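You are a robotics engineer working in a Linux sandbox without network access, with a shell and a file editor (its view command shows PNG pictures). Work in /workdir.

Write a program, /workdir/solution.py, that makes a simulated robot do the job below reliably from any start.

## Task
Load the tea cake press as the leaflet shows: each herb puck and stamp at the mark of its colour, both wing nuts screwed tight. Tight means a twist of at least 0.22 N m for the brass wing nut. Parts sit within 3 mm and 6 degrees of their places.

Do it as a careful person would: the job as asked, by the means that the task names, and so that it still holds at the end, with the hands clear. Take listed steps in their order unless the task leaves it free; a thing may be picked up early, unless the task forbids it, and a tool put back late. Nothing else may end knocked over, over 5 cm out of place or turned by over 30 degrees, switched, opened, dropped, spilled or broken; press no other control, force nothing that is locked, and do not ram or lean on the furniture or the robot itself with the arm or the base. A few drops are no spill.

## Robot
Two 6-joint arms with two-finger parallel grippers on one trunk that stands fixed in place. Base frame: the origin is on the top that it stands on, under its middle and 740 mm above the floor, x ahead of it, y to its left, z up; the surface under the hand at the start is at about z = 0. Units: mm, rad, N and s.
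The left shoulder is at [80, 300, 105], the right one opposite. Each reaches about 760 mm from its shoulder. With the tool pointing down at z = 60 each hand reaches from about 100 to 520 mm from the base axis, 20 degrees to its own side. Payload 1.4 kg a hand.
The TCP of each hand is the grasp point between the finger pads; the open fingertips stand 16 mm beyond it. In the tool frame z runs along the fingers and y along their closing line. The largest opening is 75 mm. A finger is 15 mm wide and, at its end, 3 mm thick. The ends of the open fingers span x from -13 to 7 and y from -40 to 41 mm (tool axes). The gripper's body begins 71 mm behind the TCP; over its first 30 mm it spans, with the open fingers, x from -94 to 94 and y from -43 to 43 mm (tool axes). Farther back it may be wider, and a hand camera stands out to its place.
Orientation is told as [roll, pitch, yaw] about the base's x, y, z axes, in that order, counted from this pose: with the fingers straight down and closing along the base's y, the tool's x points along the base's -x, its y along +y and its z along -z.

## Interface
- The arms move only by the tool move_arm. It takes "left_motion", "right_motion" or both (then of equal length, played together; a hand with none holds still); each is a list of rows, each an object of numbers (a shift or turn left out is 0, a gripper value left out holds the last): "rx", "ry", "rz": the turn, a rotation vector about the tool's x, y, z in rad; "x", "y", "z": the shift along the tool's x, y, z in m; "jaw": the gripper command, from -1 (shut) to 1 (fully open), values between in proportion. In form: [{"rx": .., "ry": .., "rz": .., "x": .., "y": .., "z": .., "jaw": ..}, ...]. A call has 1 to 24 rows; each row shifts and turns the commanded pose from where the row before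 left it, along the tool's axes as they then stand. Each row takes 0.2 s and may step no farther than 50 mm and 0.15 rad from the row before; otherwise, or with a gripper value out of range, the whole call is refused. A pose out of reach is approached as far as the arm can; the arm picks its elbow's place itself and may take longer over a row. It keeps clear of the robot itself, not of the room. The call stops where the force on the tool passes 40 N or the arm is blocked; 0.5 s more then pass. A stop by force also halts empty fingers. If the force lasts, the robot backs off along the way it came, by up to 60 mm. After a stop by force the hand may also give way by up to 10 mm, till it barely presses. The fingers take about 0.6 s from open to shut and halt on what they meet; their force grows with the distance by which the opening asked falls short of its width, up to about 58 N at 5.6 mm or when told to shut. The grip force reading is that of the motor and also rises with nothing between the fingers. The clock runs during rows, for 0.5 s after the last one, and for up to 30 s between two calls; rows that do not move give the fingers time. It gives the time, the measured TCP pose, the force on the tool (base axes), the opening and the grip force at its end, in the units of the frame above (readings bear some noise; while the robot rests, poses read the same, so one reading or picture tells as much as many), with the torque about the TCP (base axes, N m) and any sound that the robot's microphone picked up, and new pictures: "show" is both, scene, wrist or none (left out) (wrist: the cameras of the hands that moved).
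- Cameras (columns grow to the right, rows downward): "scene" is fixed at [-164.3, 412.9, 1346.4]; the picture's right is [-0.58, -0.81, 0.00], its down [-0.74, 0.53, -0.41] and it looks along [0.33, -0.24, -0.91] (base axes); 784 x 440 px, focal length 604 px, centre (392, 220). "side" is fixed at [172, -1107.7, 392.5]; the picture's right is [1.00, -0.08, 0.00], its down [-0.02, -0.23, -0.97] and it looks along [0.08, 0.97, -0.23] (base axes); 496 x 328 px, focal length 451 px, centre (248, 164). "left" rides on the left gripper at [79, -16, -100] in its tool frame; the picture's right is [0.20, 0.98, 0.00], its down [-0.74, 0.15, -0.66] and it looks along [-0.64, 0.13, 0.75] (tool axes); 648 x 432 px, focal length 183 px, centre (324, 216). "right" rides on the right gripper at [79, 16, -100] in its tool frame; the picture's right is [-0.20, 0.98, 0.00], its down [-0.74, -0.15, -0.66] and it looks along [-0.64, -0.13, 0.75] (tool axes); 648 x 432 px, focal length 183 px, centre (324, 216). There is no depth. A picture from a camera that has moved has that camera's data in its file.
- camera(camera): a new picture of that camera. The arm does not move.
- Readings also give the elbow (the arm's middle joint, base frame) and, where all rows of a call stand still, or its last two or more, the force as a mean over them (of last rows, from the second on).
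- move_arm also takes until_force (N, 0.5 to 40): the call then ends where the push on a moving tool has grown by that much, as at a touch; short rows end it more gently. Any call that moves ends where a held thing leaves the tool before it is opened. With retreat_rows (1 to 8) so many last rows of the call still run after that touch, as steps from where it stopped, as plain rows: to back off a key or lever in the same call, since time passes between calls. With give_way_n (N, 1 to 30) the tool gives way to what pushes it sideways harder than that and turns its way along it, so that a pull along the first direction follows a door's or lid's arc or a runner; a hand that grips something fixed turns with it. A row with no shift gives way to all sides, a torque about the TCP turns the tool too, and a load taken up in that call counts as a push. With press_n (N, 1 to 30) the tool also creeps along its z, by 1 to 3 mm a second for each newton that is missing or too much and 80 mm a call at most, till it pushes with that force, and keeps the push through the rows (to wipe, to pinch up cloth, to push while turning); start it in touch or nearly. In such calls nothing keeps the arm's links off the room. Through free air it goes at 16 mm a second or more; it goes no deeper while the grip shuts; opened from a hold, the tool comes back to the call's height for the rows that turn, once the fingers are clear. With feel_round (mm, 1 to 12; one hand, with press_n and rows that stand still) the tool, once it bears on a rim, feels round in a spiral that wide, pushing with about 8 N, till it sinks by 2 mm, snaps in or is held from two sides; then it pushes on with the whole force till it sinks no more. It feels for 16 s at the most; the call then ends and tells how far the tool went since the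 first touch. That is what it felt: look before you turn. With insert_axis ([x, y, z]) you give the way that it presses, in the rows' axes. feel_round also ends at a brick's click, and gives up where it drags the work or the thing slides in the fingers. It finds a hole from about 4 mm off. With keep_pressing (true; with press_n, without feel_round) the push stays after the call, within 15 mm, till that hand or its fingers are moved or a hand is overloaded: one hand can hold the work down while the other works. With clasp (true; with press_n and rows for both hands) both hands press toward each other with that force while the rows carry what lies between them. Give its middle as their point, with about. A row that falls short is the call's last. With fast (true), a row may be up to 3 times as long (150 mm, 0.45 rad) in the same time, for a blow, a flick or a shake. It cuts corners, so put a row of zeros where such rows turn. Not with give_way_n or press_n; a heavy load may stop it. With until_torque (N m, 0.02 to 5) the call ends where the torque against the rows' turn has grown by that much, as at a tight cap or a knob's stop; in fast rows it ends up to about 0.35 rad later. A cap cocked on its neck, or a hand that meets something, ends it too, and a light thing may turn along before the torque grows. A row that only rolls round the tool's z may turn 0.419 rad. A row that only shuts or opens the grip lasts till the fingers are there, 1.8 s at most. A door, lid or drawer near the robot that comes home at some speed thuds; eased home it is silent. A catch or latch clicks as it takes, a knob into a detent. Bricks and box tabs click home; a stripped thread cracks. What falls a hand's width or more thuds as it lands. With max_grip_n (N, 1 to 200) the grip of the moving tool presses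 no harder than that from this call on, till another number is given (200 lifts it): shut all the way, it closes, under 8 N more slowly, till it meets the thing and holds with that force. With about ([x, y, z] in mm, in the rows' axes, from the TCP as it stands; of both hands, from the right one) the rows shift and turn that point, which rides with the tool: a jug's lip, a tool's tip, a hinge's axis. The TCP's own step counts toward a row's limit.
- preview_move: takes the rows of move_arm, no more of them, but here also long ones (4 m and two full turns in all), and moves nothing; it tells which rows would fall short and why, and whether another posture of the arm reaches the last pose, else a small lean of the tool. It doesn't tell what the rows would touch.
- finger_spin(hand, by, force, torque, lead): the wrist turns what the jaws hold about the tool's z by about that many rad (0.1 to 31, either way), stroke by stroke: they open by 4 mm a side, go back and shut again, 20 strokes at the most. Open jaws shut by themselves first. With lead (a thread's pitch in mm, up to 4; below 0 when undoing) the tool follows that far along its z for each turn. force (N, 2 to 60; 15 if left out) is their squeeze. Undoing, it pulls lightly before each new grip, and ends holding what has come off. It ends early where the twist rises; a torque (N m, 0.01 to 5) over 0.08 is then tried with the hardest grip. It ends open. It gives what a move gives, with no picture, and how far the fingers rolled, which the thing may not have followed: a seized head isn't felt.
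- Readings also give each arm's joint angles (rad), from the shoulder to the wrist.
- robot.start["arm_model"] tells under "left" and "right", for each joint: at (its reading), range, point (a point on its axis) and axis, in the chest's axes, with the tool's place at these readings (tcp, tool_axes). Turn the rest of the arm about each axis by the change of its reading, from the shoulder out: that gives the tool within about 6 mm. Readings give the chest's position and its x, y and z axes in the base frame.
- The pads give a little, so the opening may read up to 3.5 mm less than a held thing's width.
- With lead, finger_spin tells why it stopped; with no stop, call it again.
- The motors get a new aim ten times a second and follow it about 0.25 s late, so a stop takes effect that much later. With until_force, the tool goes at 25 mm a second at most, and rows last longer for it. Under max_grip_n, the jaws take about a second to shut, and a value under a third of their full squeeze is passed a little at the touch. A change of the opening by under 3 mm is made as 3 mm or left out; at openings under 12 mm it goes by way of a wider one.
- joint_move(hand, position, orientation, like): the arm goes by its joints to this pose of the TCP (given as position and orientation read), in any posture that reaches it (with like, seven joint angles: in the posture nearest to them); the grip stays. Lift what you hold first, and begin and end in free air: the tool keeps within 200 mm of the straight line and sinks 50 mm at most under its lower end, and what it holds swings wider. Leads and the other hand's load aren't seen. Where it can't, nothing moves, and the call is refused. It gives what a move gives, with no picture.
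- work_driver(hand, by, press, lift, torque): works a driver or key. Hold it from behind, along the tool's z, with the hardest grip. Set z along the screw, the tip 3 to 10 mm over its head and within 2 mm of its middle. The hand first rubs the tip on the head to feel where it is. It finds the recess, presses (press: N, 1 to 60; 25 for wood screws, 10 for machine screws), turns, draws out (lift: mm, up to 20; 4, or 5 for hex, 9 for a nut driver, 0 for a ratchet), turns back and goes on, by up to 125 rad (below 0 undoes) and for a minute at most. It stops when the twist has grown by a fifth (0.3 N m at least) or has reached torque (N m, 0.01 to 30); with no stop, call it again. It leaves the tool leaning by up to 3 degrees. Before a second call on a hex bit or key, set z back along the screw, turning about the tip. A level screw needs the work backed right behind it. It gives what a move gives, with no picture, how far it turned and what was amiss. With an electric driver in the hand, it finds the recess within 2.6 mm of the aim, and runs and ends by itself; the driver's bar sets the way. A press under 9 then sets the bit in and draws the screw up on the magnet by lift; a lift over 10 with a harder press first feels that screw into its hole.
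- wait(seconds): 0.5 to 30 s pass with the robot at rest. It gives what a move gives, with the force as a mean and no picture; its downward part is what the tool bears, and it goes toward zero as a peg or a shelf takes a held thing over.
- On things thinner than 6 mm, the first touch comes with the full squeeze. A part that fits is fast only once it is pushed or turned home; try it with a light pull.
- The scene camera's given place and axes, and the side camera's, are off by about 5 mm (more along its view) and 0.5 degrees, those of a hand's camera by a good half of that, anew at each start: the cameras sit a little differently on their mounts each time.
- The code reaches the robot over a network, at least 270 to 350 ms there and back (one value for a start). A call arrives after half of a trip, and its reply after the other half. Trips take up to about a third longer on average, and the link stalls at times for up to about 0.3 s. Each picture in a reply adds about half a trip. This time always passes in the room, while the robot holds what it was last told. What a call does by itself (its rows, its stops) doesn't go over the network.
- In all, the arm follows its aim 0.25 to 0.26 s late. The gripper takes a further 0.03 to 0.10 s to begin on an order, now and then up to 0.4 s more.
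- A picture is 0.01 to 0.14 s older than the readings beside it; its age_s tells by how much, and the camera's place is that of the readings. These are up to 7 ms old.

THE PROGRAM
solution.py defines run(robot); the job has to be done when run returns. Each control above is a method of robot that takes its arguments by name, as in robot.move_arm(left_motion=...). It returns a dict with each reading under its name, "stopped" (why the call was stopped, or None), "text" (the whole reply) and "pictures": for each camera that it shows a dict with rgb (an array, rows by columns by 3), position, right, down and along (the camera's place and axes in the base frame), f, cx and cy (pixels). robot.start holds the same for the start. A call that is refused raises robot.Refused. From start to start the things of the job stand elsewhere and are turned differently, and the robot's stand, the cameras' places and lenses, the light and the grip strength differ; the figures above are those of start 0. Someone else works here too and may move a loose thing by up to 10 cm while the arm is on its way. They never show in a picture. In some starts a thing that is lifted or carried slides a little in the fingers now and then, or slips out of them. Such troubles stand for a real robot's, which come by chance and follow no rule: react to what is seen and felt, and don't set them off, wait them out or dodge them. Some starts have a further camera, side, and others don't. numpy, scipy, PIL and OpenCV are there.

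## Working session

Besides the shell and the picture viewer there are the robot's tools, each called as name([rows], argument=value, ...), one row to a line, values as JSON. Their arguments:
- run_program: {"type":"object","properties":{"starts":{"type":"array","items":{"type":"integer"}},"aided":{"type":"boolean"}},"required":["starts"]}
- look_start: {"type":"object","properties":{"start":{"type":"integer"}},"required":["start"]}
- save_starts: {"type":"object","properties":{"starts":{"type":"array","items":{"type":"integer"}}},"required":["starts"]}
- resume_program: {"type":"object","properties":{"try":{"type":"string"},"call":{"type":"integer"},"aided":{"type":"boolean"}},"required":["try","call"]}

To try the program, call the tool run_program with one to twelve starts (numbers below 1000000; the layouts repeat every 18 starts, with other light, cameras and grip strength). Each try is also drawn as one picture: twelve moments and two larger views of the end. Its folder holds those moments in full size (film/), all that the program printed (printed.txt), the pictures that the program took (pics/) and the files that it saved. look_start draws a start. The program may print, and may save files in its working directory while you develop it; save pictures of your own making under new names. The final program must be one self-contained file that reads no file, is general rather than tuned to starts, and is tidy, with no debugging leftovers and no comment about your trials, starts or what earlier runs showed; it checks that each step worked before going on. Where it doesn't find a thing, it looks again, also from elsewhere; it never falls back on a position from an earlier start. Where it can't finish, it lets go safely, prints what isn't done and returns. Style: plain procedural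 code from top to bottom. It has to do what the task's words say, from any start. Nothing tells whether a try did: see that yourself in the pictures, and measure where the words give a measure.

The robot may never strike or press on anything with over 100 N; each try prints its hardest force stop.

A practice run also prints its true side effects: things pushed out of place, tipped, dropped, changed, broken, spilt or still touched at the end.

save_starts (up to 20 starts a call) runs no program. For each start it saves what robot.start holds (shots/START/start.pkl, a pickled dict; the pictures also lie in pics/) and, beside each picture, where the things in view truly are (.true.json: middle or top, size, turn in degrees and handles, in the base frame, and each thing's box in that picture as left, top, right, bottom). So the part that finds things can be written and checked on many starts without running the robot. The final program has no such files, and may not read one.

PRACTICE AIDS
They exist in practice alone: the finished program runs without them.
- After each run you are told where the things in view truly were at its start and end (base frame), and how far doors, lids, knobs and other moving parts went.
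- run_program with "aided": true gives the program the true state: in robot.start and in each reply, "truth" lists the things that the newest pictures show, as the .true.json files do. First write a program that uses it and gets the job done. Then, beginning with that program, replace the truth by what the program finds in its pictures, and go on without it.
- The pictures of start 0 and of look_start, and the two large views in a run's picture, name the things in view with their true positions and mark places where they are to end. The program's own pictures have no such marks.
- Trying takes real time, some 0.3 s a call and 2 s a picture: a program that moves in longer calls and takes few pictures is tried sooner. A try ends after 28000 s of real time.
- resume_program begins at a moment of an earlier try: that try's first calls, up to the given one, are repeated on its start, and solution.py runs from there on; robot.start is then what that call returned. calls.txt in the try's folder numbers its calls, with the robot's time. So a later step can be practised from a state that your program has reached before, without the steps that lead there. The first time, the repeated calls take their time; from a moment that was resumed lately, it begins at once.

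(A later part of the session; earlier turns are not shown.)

```bash
cd /workdir && cat src/h_insert.py && cat src/b_vision.py
```

```text
# ---------------------------------------------------------------- putting a part in its place

FOOT = dict(ring=18.0, puck=24.0, stamp=40.0, beam=78.0, collar=92.0, nut=106.0)
MOUTH = dict(ring=24.0, puck=52.0, stamp=52.0, beam=POST_TOP, collar=POST_TOP, nut=POST_TOP)
RELEASE = dict(FOOT, puck=44.5, nut=114.5)
RING_PLAY = 2.0
NUDGES = ((0, 0), (0, 0), (1.4, 0), (0, 1.4), (-1.4, 0), (0, -1.4), (-2, -2), (2, -2), (2, 2), (-2, 2))


def goal_of(job, kind, index):
    """Where a part belongs."""
    x = POSTS_X[index] if kind in ("collar", "nut") else 0.0 if kind == "beam" else SEATS_X[index]
    goal = job.bed.place @ pose((x, 0, FOOT[kind]))
    if kind in ("puck", "stamp"):
        goal[:2, 3] = job.seated["ring", index].place[:2, 3]
    return goal


def drop_off(job, kind, index):
    """Where a part is let go, and how far above that its way in begins."""
    place = lifted(goal_of(job, kind, index), RELEASE[kind] - FOOT[kind] + 6 * (kind == "puck"))
    return place, MOUTH[kind] - RELEASE[kind] + 8


def read_marks(job, view):
    """Add what this view shows of the colours of the bed's three marks."""
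    for seat in range(3):
        seen = apply(inv(view.camera) @ job.bed.place, mark_points(seat))
        seen = seen[in_sight(view, seen, job.bed)]
        if len(seen):
            job.marks[seat] += [colour_match(sample(view.rgb, project(view, seen)), colour).sum() for colour in COLOURS]


def mark_colour(job, seat):
    return COLOURS[max(permutations(range(3)), key=lambda order: job.marks[range(3), order].sum())[seat]]


def held_at(job, arm, index, yaw, height):
    """The tool's pose that holds its part over its place, with the part's foot at this height."""
    kind = arm.part.kind
    return lifted(goal_of(job, kind, index) @ upright(0, 0, 0, yaw), height - FOOT[kind]) @ inv(arm.grip)


def aside_of(arm, tool):
    """A pose beside this one from which the camera sees past the held beam to the bed and its posts."""
    x, y, _ = tool[:3, :3] @ (25, -35 * np.sign(arm.camera[1, 3]), 0)
    return pose((x, y, 2)) @ tool


def off_place(job, arm, index, yaw, offset):
    """Look at the held part. Gives how far its farthest end is aside of its place plus an offset,
    and the height of its foot."""
    view, kind = look_at_work(job, arm), arm.part.kind
    if kind in ("puck", "stamp") and shown(view, job.seated["ring", index]) > 0.3:
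        sits_right(job, view, job.seated["ring", index], index, GOOD_FIT)
    ends = np.array([(x, 0, 0) for x in (POSTS_X if kind == "beam" else [0])])
    misses = apply(arm.part.place, ends) - apply(goal_of(job, kind, index) @ upright(0, 0, 0, yaw), ends)
    trace("ERR", to_step(inv(goal_of(job, kind, index) @ upright(0, 0, 0, yaw)) @ arm.part.place))
    return norm((misses - offset)[:, :2], axis=1).max(), FOOT[kind] + misses[:, 2].mean()


def push_down(job, arm, index, yaw, offset, depth, force):
    """Line the held part up over its place plus an offset, and slide it down by up to this depth below the mouth."""
    kind = arm.part.kind
    for _ in range(3):
        hover = held_at(job, arm, index, yaw, MOUTH[kind] + (6 if kind == "beam" else 4))
        move(job, arm, pose(offset) @ hover, picture=True)
        if off_place(job, arm, index, yaw, offset)[0] < 0.8:
            break
    if job.bed.missed:
        raise Mishap("the press bed is not where it was")
    home = held_at(job, arm, index, yaw, MOUTH[kind] - depth)
    move(job, arm, pose(offset) @ home, picture=True, stride=8, until_force=force)


def misjudgement(job, arm, height):
    """The camera's error along its line of sight, if the held part seems this high while it rests on the mouth."""
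    sight = (tool_of(job, arm) @ mount_of(job, arm) - arm.part.place)[:3, 3]
    return sight / sight[2] * (0.6, 0.6, 1) * (height - MOUTH[arm.part.kind])


def slide_in(job, arm, index, yaw):
    """Push the held part down at one spot after another till it is home. Tells whether it is."""
    kind, heights, bias = arm.part.kind, [], np.zeros(3)
    depth = MOUTH[kind] - RELEASE[kind]
    for nudge in NUDGES:
        grip = arm.slid_grip
        push_down(job, arm, index, yaw, bias + (*nudge, 0), depth + 2, 20 if heights and kind != "puck" else 12)
        aside, height = off_place(job, arm, index, yaw, bias)
        trace("inserted", aside, height - RELEASE[kind], bias)
        if aside < 7 and height - bias[2] < RELEASE[kind] + min(0.45 * depth, 6):
            return True
        heights = [height] + heights * (arm.slid_grip is grip)
        bias = misjudgement(job, arm, max(heights)) * (abs(max(heights) - MOUTH[kind]) < 6)
    return False


def slide_on(job, arm, index, yaw):
    """Push the held nut down at one spot after another till it is on its post. Tells whether it is.
    It sinks only 3.5 mm, hardly more than a height is known, so the post's top is felt first."""
    grip, bias = None, np.zeros(3)
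    for nudge in NUDGES:
        if arm.slid_grip is not grip:
            push_down(job, arm, index, yaw, np.r_[6 * held_at(job, arm, index, yaw, 0)[:2, 1], 0], 5, 20)
            top, tool = off_place(job, arm, index, yaw, np.zeros(3))[1], tool_of(job, arm)
            grip, bias = arm.slid_grip, misjudgement(job, arm, top)
            trace("gauged", top - POST_TOP, bias)
        push_down(job, arm, index, yaw, bias + (*nudge, 0), 7, 20)
        aside, height = off_place(job, arm, index, yaw, bias)
        trace("inserted", aside, height - RELEASE["nut"], "sunk", top - height, tool[2, 3] - tool_of(job, arm)[2, 3])
        if aside < 7 and min(top - height, tool[2, 3] - tool_of(job, arm)[2, 3]) > 2:
            return True
    return False


def insert(job, arm, index):
    """Carry the held part to its place and put it in."""
    kind = arm.part.kind
    yaw = best_turn(job, arm, *drop_off(job, kind, index))
    over = held_at(job, arm, index, yaw, MOUTH[kind] + 14)
    travel(job, arm, aside_of(arm, over) if kind == "beam" else over, picture=True)
    off_place(job, arm, index, yaw, np.zeros(3))
    if not (slide_on if kind == "nut" else slide_in)(job, arm, index, yaw):
        raise Mishap(f"the {kind} did not go in")


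def sits_right(job, view, part, index, least_match):
    """Whether the view shows a part in its place; if it does, the part is entered as seated."""
    goal = goal_of(job, part.kind, index)
    if part.kind == "nut":
        goal[2, 3] = part.place[2, 3] if FOOT["collar"] < part.place[2, 3] < RELEASE["nut"] else RELEASE["nut"]
    if part.kind == "puck":
        top = apply(goal, field(13, 13, HEIGHT["puck"], 3))
        sight = view.camera[:3, 3] - top
        at_mouth = top + sight * ((MOUTH["puck"] - top[:, 2]) / sight[:, 2])[:, None]
        top = top[(norm(at_mouth[:, :2] - goal[:2, 3], axis=1) < 16) & (norm(top[:, :2] - goal[:2, 3], axis=1) < 15)]
        seen = apply(inv(view.camera), top)
        seen = seen[in_sight(view, seen, job.seated["ring", index])]
        match = colour_match(sample(view.rgb, project(view, seen)), part.colour).mean() if len(seen) > 3 else 0.0
        trace("sits", part.kind, match, len(seen))
        right = match > least_match
    else:
        yaws, yaw_spread = (NUT_TURNS, 0.1) if part.kind == "nut" else (None, 0.004)
        fit = fit_thing(view, part.kind, part.colour, goal, (1, 1, 1.5, 0.015, 0.006, yaw_spread), part, yaws)
        trace("sits", part.kind, fit.match, fit.visible, fit.step)
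        right = fit.match > least_match and norm(fit.step[:3]) < 3.5
        if part.kind == "ring":
            shift = apply(inv(goal) @ fit.place, (0, 0, HEIGHT["ring"]))[:2]
            goal = goal @ pose((*shift * min(RING_PLAY / norm(shift), 1), 0))
        if part.kind == "nut":
            goal = levelled(fit.place)
    if right:
        part.place, part.lost, part.seated, job.seated[part.kind, index] = goal, False, True, part
    return right


def seen_in_place(job, arm, part, index):
    """Look at a part's place from one side after another till it shows there."""
    x, y = goal_of(job, part.kind, index)[:2, 3]
    return any(sits_right(job, look_from(job, arm, x, y, twist), part, index, GOOD_FIT) for twist in (-0.8, 0.8))


def release(job, arm, index):
    """Let go, lift the hand and make sure that the part sits in its place."""
    part = arm.part
    let_go(job, arm)
    forget(part)
    move(job, arm, lifted(tool_of(job, arm), max(MOUTH[part.kind] + 34 - tool_of(job, arm)[2, 3], 32)), picture=True)
    if not (sits_right(job, observe(job, arm), part, index, WEAK_FIT) or seen_in_place(job, arm, part, index)):
        raise Mishap(f"the {part.kind} does not sit in its place")


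def load(job, kind, index):
    """Fetch a part and put it in its place, unless it has slipped into that place already."""
    colour = mark_colour(job, index) if kind in ("puck", "stamp") else None
    parts = [part for part in job.parts if (part.role, part.colour) == (kind, colour) and not part.seated]
    goal = goal_of(job, kind, index)
    for part in parts:
        if part.lost and part.place is not None and apart(part.place, goal) < 30 \
                and seen_in_place(job, nearest_arm(job, goal), part, index):
            return
    for _ in range(6):
        search(job, parts)
        part = next(part for part in parts if not part.lost)
        if part.kind == kind:
            break
        stand_up(job, part)
    else:
        raise Mishap(f"the {kind} does not stay upright")
    arm = fetch(job, part, *drop_off(job, kind, index))
    insert(job, arm, index)
    if kind == "nut":
        start_nut(job, arm, index)
    else:
        release(job, arm, index)


# ---------------------------------------------------------------- pictures

def ramp(value, zero, one):
    return np.clip((value - zero) / (one - zero), 0, 1)


def make_view(picture, camera=None):
    """A white-balanced picture with its camera; blocks lists (pose, solids, owner) of what may hide things."""
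    rgb = picture["rgb"].astype(np.float32)
    brightest = rgb.max(axis=2)
    greys = rgb[(brightest - rgb.min(axis=2) < 0.22 * brightest) & (brightest > 70) & (brightest < 245)]
    if len(greys) > 500:
        rgb *= np.float32(140 / np.percentile(greys.mean(axis=1), 70)
                          / np.median(greys / greys.mean(axis=1, keepdims=True), axis=0))
    if camera is None:
        camera = pose(picture["position"])
        camera[:3, :3] = np.array([picture["right"], picture["down"], picture["along"]]).T
    return SimpleNamespace(rgb=cv2.GaussianBlur(rgb, (0, 0), 0.7), camera=camera, blocks=[], f=picture["f"],
                           light=cv2.GaussianBlur((rgb / 128) ** 2.2, (0, 0), 0.5),
                           centre=np.array([picture["cx"], picture["cy"]]) - 0.5)


def colour_match(rgb, colour):
    """How well pixels show a colour, from 0 to 1."""
    red, green, blue = np.moveaxis(rgb + 3, -1, 0)
    if colour == "red":
        return ramp(red / green, 1.5, 1.9)
    if colour == "green":
        return ramp(green / red, 1.08, 1.3) * ramp(green / blue, 1.08, 1.25)
    if colour == "yellow":
        return ramp(blue / green, 0.68, 0.52) * ramp(red / green, 1.7, 1.45) * ramp(red / green, 0.92, 1.0)
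    if colour == "coloured":
        return np.max([colour_match(rgb, one) for one in COLOURS], axis=0)
    if colour == "warm":
        return ramp(red / blue, 1.25, 1.55)
    plain = ramp(red / blue, 1.5, 1.2) * ramp(green / blue, 1.35, 1.15)
    return plain * (ramp(green, 125, 95) if colour == "dark" else ramp(green, 45, 75))


def project(view, points):
    """Pixels of points given in the camera's frame."""
    return points[..., :2] / np.maximum(points[..., 2:], 1) * view.f + view.centre


def sample(image, pixels, method=cv2.INTER_LINEAR):
    pixels = np.float32(pixels if pixels.ndim == 3 else pixels[None])
    return cv2.remap(image, pixels[..., 0], pixels[..., 1], method, borderMode=cv2.BORDER_REPLICATE)


def in_frame(view, points):
    pixels = project(view, points)
    size = np.array(view.rgb.shape[1::-1])
    return (points[..., 2] > 15) & (pixels > 3).all(axis=-1) & (pixels < size - 4).all(axis=-1)


def in_sight(view, points, owner):
    """Which points (camera frame) are in the picture and not behind something else."""
    clear = in_frame(view, points)
    world = apply(view.camera, points)
    for place, solids, thing in view.blocks:
        if thing is None or thing is not owner:
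            back = inv(place)
            for body in solids:
                clear[clear] = ~hidden(apply(back, world[clear]), apply(back, view.camera[:3, 3]), body, 1.5)
    return clear


def seen_edges(view, kind, owner, riders, place):
    """The edges that show of a thing at a pose (camera frame) and of the parts that are fixed to it,
    in the thing's frame: (points, directions, which border on the table, visible share of the thing)."""
    members = [(kind, owner, np.eye(4))] + [(part.kind, part, inv(owner.place) @ part.place) for part in riders]
    pieces = []
    for each, thing, relative in members:
        points, directions, on_table = outline(each, inv(place @ relative)[:3, 3])
        clear = in_sight(view, apply(place @ relative, points), thing)
        pieces.append((apply(relative, points[clear]), directions[clear] @ relative[:3, :3].T, on_table[clear],
                       [clear.sum() / max(len(clear), 1)]))
    points, directions, on_table, shares = (np.concatenate(column) for column in zip(*pieces))
    return points, directions, on_table, shares[0]


def edge_normals(view, points, directions):
    pixels = project(view, points)
    tangents = project(view, points + 0.1 * directions) - pixels
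    tangents /= norm(tangents, axis=-1, keepdims=True) + 1e-9
    return pixels, tangents, tangents[..., ::-1] * (-1, 1)


def edge_profiles(view, pixels, tangents, normals, reach):
    """The edges that cross each pixel's normal, every quarter pixel: (offsets, strength, step onto wood)."""
    steps = np.arange(-np.ceil(reach) - 2.5, np.ceil(reach) + 2.51, 0.25)
    line = pixels[:, None] + steps[None, :, None] * normals[:, None]
    before, on, after = (sample(view.light, line + k * tangents[:, None], cv2.INTER_CUBIC) for k in (-1, 0, 1))
    profile = (before + on + after) / 3
    warmth = (profile[..., 0] - profile[..., 2]) / (np.abs(profile[..., 0] + profile[..., 2]) + 0.02)
    slope = norm(profile[:, 9:-3] - profile[:, 5:-7], axis=2)
    left, at, right = slope[:, :-4], slope[:, 1:-3], slope[:, 2:-2]
    fine = np.clip(0.5 * (left - right) / np.minimum(left - 2 * at + right, -1e-9), -1, 1)
    strength = (at >= left) * (at >= right) * at / np.sqrt(np.abs(profile[:, 8:-8]).mean(axis=2) + 0.03)
    aslant = norm(after - before, axis=2)[:, 8:-8] / (2 * at + 1e-6)
    return steps[8:-8] + 0.25 * fine, strength * ramp(aslant, 1.0, 0.4), ramp(warmth[:, 16:] - warmth[:, :-16], 0, 0.45)


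def edge_slopes(view, place, points, normals):
    """How far each point moves along its normal in the picture for a small step of the thing."""
    seen = apply(place, points)
    depth = np.maximum(seen[:, 2:], 1)
    pull = np.c_[normals, -(normals * seen[:, :2]).sum(axis=1) / depth[:, 0]] * view.f / depth @ place[:3, :3]
    return np.c_[pull, np.cross(points, pull)]


def likeliest_step(ratings, slopes, step, spread):
    """Search at random, ever finer, for the step that lays the outline on the best rated edges."""
    dice, prior, middle = np.random.default_rng(0), inv(spread), ratings.shape[1] // 2
    steps = np.vstack([step, 1.4 * dice.standard_normal((600, 6)) @ np.linalg.cholesky(spread).T])
    for blur in (max(middle / 16, 1.5), 1.3, 0.9, 0.6, 0.6):
        table = cv2.GaussianBlur(np.float32(ratings), (0, 0), 4 * blur, sigmaY=0.01, borderType=cv2.BORDER_CONSTANT)
        columns = np.clip(np.int32(4 * (steps - step) @ slopes.T + middle + 0.5), 0, 2 * middle)
        scores = (np.minimum(10 * blur * table, 1)[np.arange(len(slopes)), columns].mean(axis=1)
                  - 0.004 * (steps @ prior * steps).sum(axis=1))
        best = steps[np.argsort(-scores)[:30]]
        scatter = np.linalg.cholesky(inv(2 * prior + 8 * slopes.T @ slopes / len(slopes) / blur ** 2))
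        steps = np.vstack([best, np.repeat(best, 12, axis=0) + dice.standard_normal((360, 6)) @ scatter.T])
    return best[0]


def fit_edges(view, edges, guess, spread):
    """Fit a pose in the camera's frame to the picture's edges.

    edges(pose) gives what shows of the outline; spread is the covariance of the guess in the thing's own frame.
    The result holds the pose, the step from the guess, the information that the edges gave,
    the visible share of the outline, the share of that which lies on an edge (support), and the
    same share for the outline's worst direction (weakest).
    """
    prior, step = inv(spread), np.zeros(6)
    for reach in (None, 2.5, 1.5, 1.5):
        place = guess @ from_step(step)
        points, directions, on_table, visible = edges(place)
        if len(points) < 8:
            return SimpleNamespace(pose=guess, step=np.zeros(6), support=0.0, weakest=0.0, visible=0.0)
        pixels, tangents, normals = edge_normals(view, apply(place, points), directions @ place[:3, :3].T)
        slopes = edge_slopes(view, place, points, normals)
        wide = np.clip(4 * np.sqrt(np.percentile((slopes @ spread * slopes).sum(axis=1), 70)), 4, 26)
        offsets, strength, onto_wood = edge_profiles(view, pixels, tangents, normals, reach or wide)
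        ratings = strength / (strength + 0.1) * np.where(on_table[:, None], 0.2 + 0.8 * onto_wood, 1)
        if reach is None:
            step = likeliest_step(ratings, slopes, step, spread)
            continue
        appeal = ratings * strength ** 0.25 * np.exp(-0.5 * (offsets / reach) ** 2)
        best = np.arange(len(points)), appeal.argmax(axis=1)
        targets, trust = pixels + offsets[best][:, None] * normals, ramp(strength[best], 0.04, 0.16)
        for _ in range(4):
            place = guess @ from_step(step)
            misses = ((project(view, apply(place, points)) - targets) * normals).sum(axis=1)
            slopes = edge_slopes(view, place, points, normals)
            weights = trust / (1 + (3.5 * misses / reach) ** 2) ** 2 / 0.4 ** 2
            information = slopes.T @ (weights[:, None] * slopes)
            step = step - np.linalg.solve(information + prior, slopes.T @ (weights * misses) + prior @ step)
    over, lengthwise = (norm(sample(view.light, targets + way) - sample(view.light, targets - way), axis=2)[0]
                        for way in (normals, tangents))
    agreed = trust * np.exp(-0.5 * (misses / 0.8) ** 2) * ramp(lengthwise / (over + 1e-6), 0.6, 0.25)
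    flat = directions[:, :2]
    shares = np.linalg.eigvals(np.linalg.solve(flat.T @ flat + np.eye(2), flat.T @ (agreed[:, None] * flat))).real
    return SimpleNamespace(pose=guess @ from_step(step), step=step, information=information, visible=visible,
                           support=agreed.mean(), weakest=shares.min())


def paint_match(view, kind, colour, place, owner):
    """How well the surfaces of a thing at this pose (camera frame) have their colours."""
    eye, matches = inv(place)[:3, 3], []
    edges = project(view, apply(place, outline(kind, eye)[0]))
    for name, points in SHAPES[kind].paint:
        seen = apply(place, points[~self_hidden(kind, points, eye)])
        pixels = project(view, seen[in_sight(view, seen, owner)])
        if len(pixels) >= 3 and len(edges):
            off_edge = norm(pixels[:, None] - edges, axis=2).min(axis=1).clip(0.1, 2.5) ** 2
            matches.append(np.average(colour_match(sample(view.rgb, pixels)[0], name or colour), weights=off_edge))
    return min(matches, default=0.0)


def best_start(view, kind, guess, owner, shifts, yaws):
    """Of these shifts and turns of a thing, with the middle of its paint over a guessed pose,
    the one whose outline lies best on the picture's edges."""
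    shifts, best, best_score = shifts @ guess[:3, :3].T, guess, 0.0
    for yaw in yaws:
        place = guess @ upright(0, 0, 0, yaw) @ pose(SHAPES[kind].paint[0][1].mean(axis=0) * (-1, -1, 0))
        points, directions, _, _ = seen_edges(view, kind, owner, [], place)
        if len(points) >= 8:
            shifted = apply(place, points) + shifts[:, None]
            pixels, _, normals = edge_normals(view, shifted, directions @ place[:3, :3].T)
            slope = norm(sample(view.rgb, pixels + 0.8 * normals) - sample(view.rgb, pixels - 0.8 * normals), axis=2)
            scores = (slope / (slope + 20)).mean(axis=1)
            if scores.max() > best_score:
                best, best_score = pose(shifts[scores.argmax()]) @ place, scores.max()
    return best


def fit_thing(view, kind, colour, guess, spread, owner=None, yaws=None, reach=1):
    """Fit a thing near a guessed pose in the base frame.

    spread gives six standard deviations. With yaws, these turns are tried first, along with shifts of up to
    reach times the first of the six. The result's quality rates the fit of a newly found thing. Its match rates
    that of a known one, and cares less about colour since shiny parts mirror a near hand.
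    """
    guess, edges = inv(view.camera) @ guess, partial(seen_edges, view, kind, owner, [])
    if yaws is not None:
        half = round(spread[0] * reach)
        guess = best_start(view, kind, guess, owner, field(half, half, 0, reach ** 0.4 + 0.01), yaws)
    fit = fit_edges(view, edges, guess, np.diag(np.square(spread)))
    if kind == "beam":
        lengthwise = np.outer(np.arange(-3 * spread[0], 3 * spread[0], 0.25), (1, 0, 0))
        slid = best_start(view, kind, fit.pose, owner, lengthwise, [0])
        fit = fit_edges(view, edges, slid, np.diag(np.square((0.4, 0.4, 0.5, 0.005, 0.005, 0.005))))
        fit.step = to_step(inv(guess) @ fit.pose)
    fit.paint = paint_match(view, kind, colour, fit.pose, owner)
    outlined = (fit.support + fit.weakest) / 2 * ramp(fit.visible, 0.15, 0.4)
    fit.quality, fit.match = outlined * ramp(fit.paint, 0.25, 0.75), outlined * ramp(fit.paint, -0.25, 0.25)
    fit.place = view.camera @ fit.pose
    return fit


# ---------------------------------------------------------------- searching a picture

TABLE_AREA = ((0.0, 560.0), (-480.0, 720.0))


def plan_view(view, height, cell, sight):
    """The picture laid on a level plane, as far as the camera's sight: (points, which of them show, their colours)."""
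    xs, ys = (np.arange(max(low, eye - 0.8 * sight), min(high, eye + 0.8 * sight), cell)
              for (low, high), eye in zip(TABLE_AREA, view.camera[:2, 3]))
    ground = np.dstack(np.meshgrid(xs, ys, [height], indexing="ij"))
    seen = apply(inv(view.camera), ground)
    valid = np.float32(in_frame(view, seen) & (norm(seen, axis=2) < sight))
    return ground, valid, cv2.GaussianBlur(sample(view.rgb, project(view, seen)), (0, 0), 0.7)


def peaks(ground, scores, count, distance):
    """The indices of the best scores that lie this far apart."""
    for _ in range(count):
        best = np.unravel_index(scores.argmax(), scores.shape)
        if scores[best] > 0.02:
            yield best
        scores = scores * (norm(ground - ground[best], axis=2) >= distance)


def blobs(view, kind, colour, floor, count):
    """The likeliest spots of a fallen part: where its colour and edges show and no known thing does."""
    ground, valid, plan = plan_view(view, floor + SHAPES[kind].top, 2.5, view.f * 2.0)
    valid[valid > 0] = in_sight(view, apply(inv(view.camera), ground[valid > 0]), None)
    valid = cv2.erode(valid, np.ones((3, 3)))
    slope = norm(np.concatenate(np.gradient(plan, axis=(0, 1)), axis=2), axis=2)
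    paint = colour_match(plan, SHAPES[kind].paint[0][0] or colour)
    edges, paint = (cv2.GaussianBlur(np.float32(valid * each), (0, 0), RADIUS[kind] / 4)
                    for each in (slope / (slope + 12), paint))
    return [upright(*ground[best][:2], floor) for best in peaks(ground, edges * paint, count, 25)]


def candidates(view, kind, colour, floor, count):
    """The likeliest upright poses of a thing, by matching its top against the picture seen from above."""
    model, large = SHAPES[kind], kind in ("bed", "board")
    cell = 3.0 if large or kind == "beam" else 1.5
    ground, valid, plan = plan_view(view, floor + model.top, cell, view.f * (3.3 if large else 2.3))
    dx, dy = np.gradient(plan, axis=(0, 1))
    energy = (dx * dx + dy * dy).sum(axis=2) + 30
    edge_maps = [valid * (dx * dx - dy * dy).sum(axis=2) / energy, valid * (2 * dx * dy).sum(axis=2) / energy]
    paint = [(valid * colour_match(plan, name or colour), points[np.abs(points[:, 2] - model.top) < 4])
             for name, points in model.paint]
    points, directions, _ = outline(kind, np.array([0, 0, 5000.0]))
    level = np.abs(points[:, 2] - model.top) < (10 if large else 3)
    if kind == "nut":
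        level &= norm(points[:, :2], axis=1) < 11
    points, angles = points[level], np.arctan2(directions[level, 1], directions[level, 0])
    half = int(norm(points[:, :2], axis=1).max() / cell) + 6

    def correlate(image, at, weights):
        kernel = np.zeros((2 * half + 1,) * 2, np.float32)
        np.add.at(kernel, tuple(np.int32(np.round(at[:, :2] / cell) + half).T), weights / len(at))
        return cv2.filter2D(image, -1, kernel, borderType=cv2.BORDER_CONSTANT)

    yaws = dict(bed=np.arange(0, 360, 4), board=np.arange(0, 180, 3), beam=np.arange(0, 180, 2)).get(kind, [0])
    best, best_yaw = np.zeros(valid.shape), np.zeros(valid.shape)
    for yaw in np.radians(yaws):
        spin = upright(0, 0, 0, yaw)
        score = -sum(correlate(image, apply(spin, points), wave(2 * (angles + yaw)))
                     for image, wave in zip(edge_maps, (np.cos, np.sin)))
        for image, at in paint:
            if len(at):
                score = np.maximum(score, 0) * (0.05 + correlate(image, apply(spin, at), 1.0))
        best_yaw[score > best] = yaw
        best = np.maximum(best, score)
    return [upright(*ground[at][:2], floor, best_yaw[at]) for at in peaks(ground, best, count, 60 if large else 15)]
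```

```bash
cd /workdir && cat tr.sh t_view.py t_crop.py t_fs.py && ./tr.sh 048_start5 60 110 | cut -c1-170 | head -120
```

```text
#!/bin/bash
# tr.sh run from to [extra filter]
grep -v "candidate\| part \|${4:-XXXX}" runs/$1/trace.txt | awk -v a=$2 -v b=$3 '$1>=a && $1<=b' | sed "s/move_arm //; s/np.float64//g; s/the force on the tool changed.*/FORCE/; s/stopped in row/stop/" | cut -c1-${W:-165}
import sys,pickle,cv2,sol
from sol import *
from dev import *
L=loadlog(f'runs/{sys.argv[1]}/log.pkl'); by={r['call'][0]:r for r in L}
tiles=[]; z=2 if len(sys.argv)<=3 else 1
for n in map(int,sys.argv[2:]):
    r=by[n]; job=pickle.loads(by[n+1]['job']); job.reply=r
    arm=[a for a in job.arms if a.hand in r['pictures']][0]
    v=hand_view(job,arm); rgb=r['pictures'][arm.hand]['rgb']
    im=overlay(job,v,np.uint8(np.clip(rgb*1.2,0,255)),z); cv2.putText(im,str(n),(5,20),0,.7,(0,255,255),2); tiles.append(im)
if len(tiles)>1:
    while len(tiles)%2: tiles.append(tiles[0]*0)
    tiles=[np.hstack(tiles[i:i+2]) for i in range(0,len(tiles),2)]
cv2.imwrite('v/a.png',np.vstack(tiles))
"""t_crop.py run:call ... ; crops with the overlay as believed BEFORE the picture (b) or after (default)"""
import sys,pickle,cv2,sol
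from sol import *
from dev import *
tiles=[]; logs={}
for a in sys.argv[1:]:
    run,n,*f=a.split(':'); n=int(n)
    if run not in logs: logs[run]={r['call'][0]:r for r in pickle.load(open(f'runs/{run}/log.pkl','rb'))}
    by=logs[run]; r=dict(by[n]); r['pictures']={k:dict(q,rgb=cv2.imdecode(q['rgb'],1)) for k,q in r['pictures'].items()}
    job=pickle.loads(by[n if 'b' in f else n+1]['job']); job.reply=r
    if 'b' in f: note(job,r)
    arm=[a for a in job.arms if a.hand in r['pictures']][0]
    v=hand_view(job,arm); rgb=r['pictures'][arm.hand]['rgb']; z=5
    im=np.uint8(np.clip((rgb/255)**0.75*300,0,255))
    im=overlay(job,v,im,z) if 'n' not in f else cv2.resize(im[:,:,::-1],None,fx=z,fy=z,interpolation=cv2.INTER_CUBIC)
    c=project(v,apply(inv(mount_of(job,arm)),[[0,0,16]]))[0]*z
    x,y=int(c[0]),int(c[1]); t=im[max(y-190,0):y+170,x-180:x+180].copy()
    t=cv2.resize(t,(360,360)); cv2.putText(t,a[-9:],(5,20),0,.6,(0,255,255),2); tiles.append(t)
while len(tiles)%4: tiles.append(tiles[0]*0)
cv2.imwrite('v/a.png',np.vstack([np.hstack(tiles[i:i+4]) for i in range(0,len(tiles),4)]))
"""t_fs.py run role colour calls... : the fits of a lost part's candidates, drawn"""
import sys,pickle,cv2,sol
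from sol import *
from dev import *
run,role,colour=sys.argv[1:4]; colour=None if colour=='-' else colour
L=loadlog(f'runs/{run}/log.pkl'); by={r['call'][0]:r for r in L}
tiles=[]
for n in map(int,sys.argv[4:]):
    r=by[n]; job=pickle.loads(by[n+1]['job']); job.reply=r
    arm=[a for a in job.arms if a.hand in r['pictures']][0]
    for p in job.parts:
        if (p.role,p.colour)==(role,colour) and p.upset and not p.seated: forget(p)
    v=hand_view(job,arm); rgb=r['pictures'][arm.hand]['rgb']
    fits=[]
    for kind in FALLEN[role]:
        for g in blobs(v,kind,colour,BOARD_TOP,3):
            f=fit_candidate(job,v,kind,colour,g); f.kind=kind; f.g=g; fits.append(f)
    fits.sort(key=lambda f:-f.quality)
    for f in fits[:3]: show(n,f.kind,'guess',f.g[:3,3],'->',f.place[:3,3],'yaw',np.degrees(heading(f.place)),'q',f.quality,'sup',f.support,'weak',f.weakest,'paint',f.paint,'vis',f.visible,'ground',ground_match(job,v,f.kind,f.place),f.step)
    f=fits[0]; z=8
    im=cv2.resize(np.uint8(np.clip(rgb*1.2,0,255))[:,:,::-1],None,fx=z,fy=z,interpolation=cv2.INTER_CUBIC)
    P=apply(f.pose,outline(f.kind,inv(f.pose)[:3,3])[0]); P=P[in_sight(v,P,None)]
    for u in (project(v,P)+.5)*z-.5: cv2.circle(im,(int(u[0]),int(u[1])),2,(255,0,255),-1)
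    c=np.int32(project(v,apply(f.pose,[[0,0,15]]))[0]*z)
    im=cv2.copyMakeBorder(im,240,240,240,240,0); t=im[c[1]:c[1]+480,c[0]:c[0]+480].copy(); cv2.putText(t,str(n),(5,20),0,.7,(0,255,255),2); tiles.append(t)
while len(tiles)%3: tiles.append(tiles[0]*0)
cv2.imwrite('v/a.png',np.vstack([np.hstack(tiles[i:i+3]) for i in range(0,len(tiles),3)]))
60 > left 1  [288.0 241.9 73.7] F [0.2 -0.3 -0.6] Mz 0.01 gap 63.30 0.00 
60 landmark board 0.74 0.29 0.97 [-0.9 -0.1 0.6 | 0.0 0.1 -0.1]
60 landmark bed 0.59 0.13 2.13 [-0.5 -0.1 -0.7 | -0.2 0.1 0.1]
60 form {'ring tilted by 90 degrees': (0.18)}
61 > left 2  [287.3 239.6 52.6] F [-0.6 0.5 0.0] Mz 0.02 gap 63.30 0.10 
61 landmark bed 0.58 0.12 5.91 [0.3 1.3 0.1 | 0.0 0.2 -0.2]
61 form {'ring tilted by 90 degrees': (0.31)}
62 > left 2  [287.4 240.5 32.0] F [0.0 -0.3 1.8] Mz 0.01 gap 63.30 0.10 
63 > left 1 {'max_grip_n': 35} [286.1 241.0 31.7] F [-1.7 0.3 -0.1] Mz -0.02 gap 44.40 29.90 
63 gripped ring 44.40 [-1.0 1.5 -0.3 | -0.1 0.1 -0.0]
64 > left 2  [286.1 241.2 50.4] F [-0.7 0.3 -2.9] Mz -0.04 gap 44.40 31.10 
66 > left 11  [235.5 156.0 106.9] F [-0.6 0.1 -1.7] Mz 0.04 gap 44.00 28.40 
67 > left 2  [236.1 155.5 107.5] F [-1.0 1.5 -1.0] Mz 0.02 gap 52.20 0.00 
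67 DROP ring [23.0 -56.2 72.2]
67 MISHAP the ring slipped out of the fingers
68 > left 2  [235.5 156.9 168.1] F [-1.9 0.1 -2.5] Mz 0.08 gap 52.20 0.10 
69 > left 13  [207.8 159.7 173.2] F [0.4 -0.2 0.7] Mz 0.01 gap 75.10 0.10 
69 landmark bed 0.82 0.90 0.49 [0.2 -0.1 -0.1 | -0.1 0.0 -0.1]
69 plans 0.37
70 > left 7  [267.0 96.4 122.6] F [-1.7 1.1 -1.7] Mz 0.01 gap 64.00 0.00 
70 landmark bed 0.89 0.64 1.46 [-0.3 -0.6 -0.2 | 0.0 -0.0 0.2]
70 form {'ring tilted by 90 degrees': (0.21)}
71 > left 2  [273.5 87.8 101.6] F [0.0 -0.5 1.3] Mz 0.02 gap 64.00 0.10 
71 landmark bed 0.90 0.58 2.90 [0.3 0.7 -0.2 | 0.1 -0.1 -0.2]
71 form {'ring tilted by 90 degrees': (0.16)}
72 > left 2  [270.5 87.5 78.4] F [0.2 1.2 0.6] Mz -0.05 gap 64.00 0.20 
73 > left 1 {'max_grip_n': 35} [273.1 93.5 80.0] F [3.3 -0.5 4.0] Mz 0.15 gap 0.00 1.50 
73 gripped ring 0.00 [2.1 5.8 -0.5 | -2.2 0.4 -1.1]
74 > left 1  [268.9 87.9 78.5] F [-1.3 -0.1 0.6] Mz -0.01 gap 63.60 0.10 
74 MISHAP the fingers missed the ring
75 > left 3  [270.1 88.3 139.0] F [-1.7 1.6 -2.8] Mz -0.02 gap 63.60 0.00 
76 > left 5  [242.6 92.0 172.6] F [-0.4 0.7 -0.4] Mz 0.01 gap 75.10 0.10 
76 landmark bed 0.86 0.80 2.39 [-0.6 0.1 0.6 | 0.0 0.0 -0.4]
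77 > left 5  [209.8 161.0 172.6] F [1.0 -1.5 1.1] Mz 0.02 gap 75.10 0.00 
77 landmark bed 0.81 0.89 1.13 [-1.0 -0.3 0.1 | -0.1 0.1 0.0]
78 plans 0.29
79 > left 5  [223.9 113.5 123.4] F [-0.5 1.4 -0.7] Mz 0.01 gap 64.00 0.00 
79 landmark bed 0.88 0.75 3.87 [1.7 1.0 -0.0 | -0.1 -0.1 -0.2]
79 form {'ring tilted by 90 degrees': (0.17)}
80 > left 2  [225.2 110.9 103.3] F [-0.6 -0.1 0.6] Mz 0.02 gap 64.00 0.00 
80 landmark bed 0.89 0.70 0.92 [0.2 0.1 0.2 | -0.1 0.0 0.0]
80 form {'ring tilted by 90 degrees': (0.37)}
81 > left 2  [223.3 110.1 81.0] F [1.4 -2.3 1.1] Mz 0.06 gap 64.00 0.10 
82 > left 1 {'max_grip_n': 35} [222.9 109.9 80.3] F [0.0 0.5 0.1] Mz -0.01 gap 0.00 0.10 
82 gripped ring 0.00 [0.0 0.1 0.1 | -0.1 0.2 0.4]
83 > left 1  [223.0 109.9 80.3] F [0.4 -0.5 0.0] Mz 0.04 gap 63.30 0.00 
83 MISHAP the fingers missed the ring
84 > left 3  [223.1 111.8 138.9] F [-0.5 0.6 -1.3] Mz -0.04 gap 63.30 0.00 
85 > left 5  [195.4 112.4 174.6] F [0.1 -1.0 -0.4] Mz 0.02 gap 75.10 0.10 
85 landmark bed 0.82 0.81 0.66 [-0.1 0.5 0.8 | 0.1 0.0 -0.1]
85 plans 0.42
86 > left 9  [261.4 92.9 127.0] F [-1.4 1.0 0.1] Mz 0.02 gap 63.60 0.10 
86 landmark bed 0.89 0.58 0.73 [0.3 0.8 -0.4 | 0.0 -0.0 -0.2]
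86 form {'ring tilted by 90 degrees': (0.23)}
87 > left 2  [263.3 91.9 105.9] F [-0.8 -0.3 1.4] Mz -0.01 gap 63.60 0.10 
87 landmark bed 0.87 0.55 2.53 [-0.4 -0.5 -0.4 | 0.1 -0.0 0.1]
87 form {'ring tilted by 90 degrees': (0.23)}
87 MISHAP the ring is not where or how it was
88 > left 2  [264.0 93.2 163.7] F [-0.3 0.1 -0.6] Mz 0.03 gap 63.60 0.10 
89 > left 9  [235.4 96.2 174.2] F [2.0 -1.1 0.6] Mz 0.02 gap 74.70 0.10 
89 landmark bed 0.86 0.85 2.21 [-0.0 0.8 0.5 | 0.1 0.0 -0.5]
90 > left 5  [203.3 163.8 173.0] F [0.3 -1.1 1.2] Mz 0.01 gap 74.70 0.00 
90 landmark bed 0.82 0.89 4.17 [-0.9 -1.9 0.0 | -0.2 0.0 0.4]
90 plans 0.48
91 > left 11  [265.2 98.6 123.5] F [-0.5 0.2 0.5] Mz -0.02 gap 63.60 0.00 
91 landmark bed 0.88 0.55 2.80 [0.1 1.1 -0.2 | 0.2 -0.1 -0.3]
91 form {'ring tilted by 90 degrees': (0.2)}
91 MISHAP the ring is not where or how it was
92 > left 2  [264.4 99.6 170.9] F [-0.4 -0.6 -1.9] Mz 0.01 gap 63.60 0.10 
93 > left 11  [236.3 98.8 173.2] F [0.8 -0.9 0.6] Mz 0.01 gap 74.70 0.00 
93 landmark bed 0.85 0.85 1.80 [0.2 0.6 0.3 | 0.1 0.0 -0.5]
94 > left 5  [206.0 168.9 172.0] F [1.1 -1.9 0.2] Mz -0.03 gap 74.70 0.00 
94 landmark bed 0.81 0.88 1.72 [-0.9 -0.9 0.2 | -0.1 0.1 0.1]
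94 plans 0.45
95 > left 7  [265.4 98.4 126.4] F [0.9 -0.2 0.6] Mz 0.00 gap 63.30 0.10 
95 landmark bed 0.91 0.75 2.27 [0.7 1.0 -0.4 | 0.1 -0.0 -0.3]
95 form {'ring tilted by 90 degrees': (0.16)}
96 > left 2  [266.8 97.3 105.2] F [0.6 -0.5 1.6] Mz -0.02 gap 63.30 0.10 
96 landmark bed 0.89 0.68 1.49 [-0.2 -0.4 -0.4 | 0.0 0.0 0.1]
96 form {'ring tilted by 90 degrees': (0.1)}
97 > left 2  [266.6 97.6 84.4] F [0.6 -0.2 -0.2] Mz 0.03 gap 63.30 0.00 
98 > left 1 {'max_grip_n': 35} [266.5 97.8 84.1] F [0.2 -0.5 0.0] Mz 0.00 gap 0.00 27.20 
98 gripped ring 0.00 [0.1 0.3 -0.2 | -0.1 -0.4 0.1]
99 > left 1  [266.9 98.0 84.1] F [0.2 0.8 -0.3] Mz 0.02 gap 64.00 0.00 
99 MISHAP the fingers missed the ring
100 > left 2  [267.7 98.8 141.8] F [-1.1 0.9 -2.4] Mz -0.01 gap 64.00 0.00 
101 > left 5  [236.9 100.5 175.0] F [2.2 -1.7 1.2] Mz -0.01 gap 74.70 0.00 
101 landmark bed 0.85 0.86 2.79 [-0.3 0.2 0.5 | 0.2 -0.1 -0.2]
102 > left 5  [204.6 167.3 172.6] F [1.0 -0.7 0.9] Mz -0.02 gap 74.70 0.00 
102 landmark bed 0.80 0.88 2.87 [-0.9 -1.0 -0.2 | -0.2 0.1 0.1]
102 plans 0.46
103 > left 11  [267.0 101.3 125.0] F [-1.7 1.6 -0.7] Mz 0.01 gap 64.00 0.00 
103 landmark bed 0.82 0.76 2.58 [0.4 0.9 -0.3 | 0.1 0.0 -0.4]
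103 form {'ring tilted by 90 degrees': (0.18)}
103 MISHAP the ring is not where or how it was
```

```bash
cd /workdir && grep "candidate" runs/048_start5/trace.txt | awk '$1>=67 && $1<=103' | cut -c1-150 | head -60; python t_view.py 048_start5 69 70 76 77
```

```text
69 candidate ring None 0.61 0.86 0.84 [270.5 83.4 44.9] True True
69 candidate ring None 0.51 0.74 0.92 [225.7 101.7 46.1] True False
69 candidate ring None 0.28 0.99 0.91 [317.5 359.7 8.1] False False
69 candidate ring None 0.26 0.86 0.93 [316.0 303.9 7.9] False False
69 candidate ring tilted by 90 degrees None 0.32 0.98 1.00 [346.9 252.5 7.0] False False
76 candidate ring None 0.24 0.91 0.93 [318.3 300.0 7.8] False True
76 candidate ring None 0.23 1.00 0.98 [213.5 -162.4 7.0] True True
76 candidate ring tilted by 90 degrees None 0.25 0.96 1.00 [350.8 252.6 7.5] False True
77 candidate ring None 0.59 0.79 0.93 [226.3 101.0 44.8] True True
77 candidate ring None 0.59 0.78 0.87 [268.9 84.9 46.7] True False
77 candidate ring None 0.26 0.93 0.88 [316.8 358.6 8.4] False False
77 candidate ring None 0.25 1.00 0.93 [312.5 309.8 8.3] False False
77 candidate ring tilted by 90 degrees None 0.33 1.00 1.00 [341.9 255.4 8.7] True False
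85 candidate ring None 0.61 0.77 0.65 [266.7 80.7 48.3] True True
85 candidate ring None 0.24 0.94 0.94 [312.0 304.9 7.6] False False
85 candidate ring None 0.21 0.51 0.92 [219.8 99.1 52.6] True False
85 candidate ring tilted by 90 degrees None 0.28 0.99 1.00 [343.6 254.7 7.8] False False
87 candidate ring tilted by 90 degrees None 0.34 0.80 0.77 [212.2 -193.8 7.4] False True
87 candidate ring None 0.24 0.97 0.86 [340.1 -192.2 8.1] True True
87 candidate ring None 0.23 0.78 0.96 [295.1 -101.1 7.2] True True
87 candidate ring None 0.20 0.76 0.88 [317.2 335.6 8.1] False True
87 candidate ring tilted by 90 degrees None 0.20 1.00 1.00 [346.0 251.9 7.4] False True
89 candidate ring None 0.28 0.83 0.93 [318.3 300.8 7.9] False True
89 candidate ring None 0.26 0.54 0.90 [224.2 96.2 52.1] True True
89 candidate ring tilted by 90 degrees None 0.33 0.99 1.00 [349.0 253.6 7.8] False True
89 candidate ring None 0.25 1.00 0.82 [209.4 -163.5 7.7] True True
89 candidate ring None 0.21 0.90 0.96 [351.4 258.7 7.3] False True
90 candidate ring None 0.57 0.82 0.86 [268.2 84.5 46.7] True True
90 candidate ring None 0.43 0.67 0.92 [221.9 98.5 47.8] True False
90 candidate ring tilted by 90 degrees None 0.32 0.98 1.00 [340.9 246.6 8.2] True False
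90 candidate ring None 0.23 0.93 0.94 [312.1 308.2 7.1] False False
90 candidate ring None 0.23 0.95 0.91 [317.3 359.5 8.2] False False
91 candidate ring None 0.25 0.98 0.85 [293.5 -111.5 7.6] False True
91 candidate ring None 0.25 0.84 1.00 [317.3 288.6 9.0] True True
91 candidate ring None 0.23 1.00 0.90 [341.3 -197.9 7.5] True True
91 candidate ring None 0.23 0.79 0.86 [322.4 343.1 8.2] False True
93 candidate ring None 0.24 1.00 0.91 [215.1 -159.2 7.3] True True
93 candidate ring None 0.21 1.00 0.97 [209.6 -163.9 7.6] True True
93 candidate ring tilted by 90 degrees None 0.24 0.97 1.00 [349.6 251.8 7.8] False True
94 candidate ring None 0.59 0.80 0.87 [267.9 85.9 47.3] True True
94 candidate ring None 0.50 0.82 0.91 [224.3 103.2 47.0] True False
94 candidate ring None 0.25 0.89 0.93 [313.0 307.1 7.2] False False
94 candidate ring tilted by 90 degrees None 0.32 1.00 1.00 [338.7 247.6 8.1] True False
94 candidate ring None 0.22 0.98 0.91 [317.3 360.2 7.8] False False
94 candidate ring None 0.21 0.93 1.00 [197.3 -84.7 -0.7] True False
101 candidate ring None 0.26 1.00 0.83 [209.5 -164.5 8.1] True True
101 candidate ring tilted by 90 degrees None 0.33 0.99 1.00 [350.1 254.0 7.2] False True
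101 candidate ring None 0.20 0.97 0.94 [314.3 304.5 7.8] False True
102 candidate ring None 0.59 0.82 0.87 [267.8 85.0 46.5] True True
102 candidate ring None 0.39 0.68 0.92 [221.8 98.5 47.8] True False
102 candidate ring tilted by 90 degrees None 0.32 0.93 1.00 [345.8 254.5 7.7] False False
102 candidate ring None 0.21 0.88 0.88 [317.5 359.0 8.0] False False
103 candidate ring tilted by 90 degrees None 0.45 0.76 1.00 [305.1 153.6 1.0] True True
103 candidate ring None 0.25 0.69 0.85 [236.0 103.7 53.0] True True
103 candidate ring None 0.25 0.78 1.00 [306.1 -93.6 7.4] True True
```

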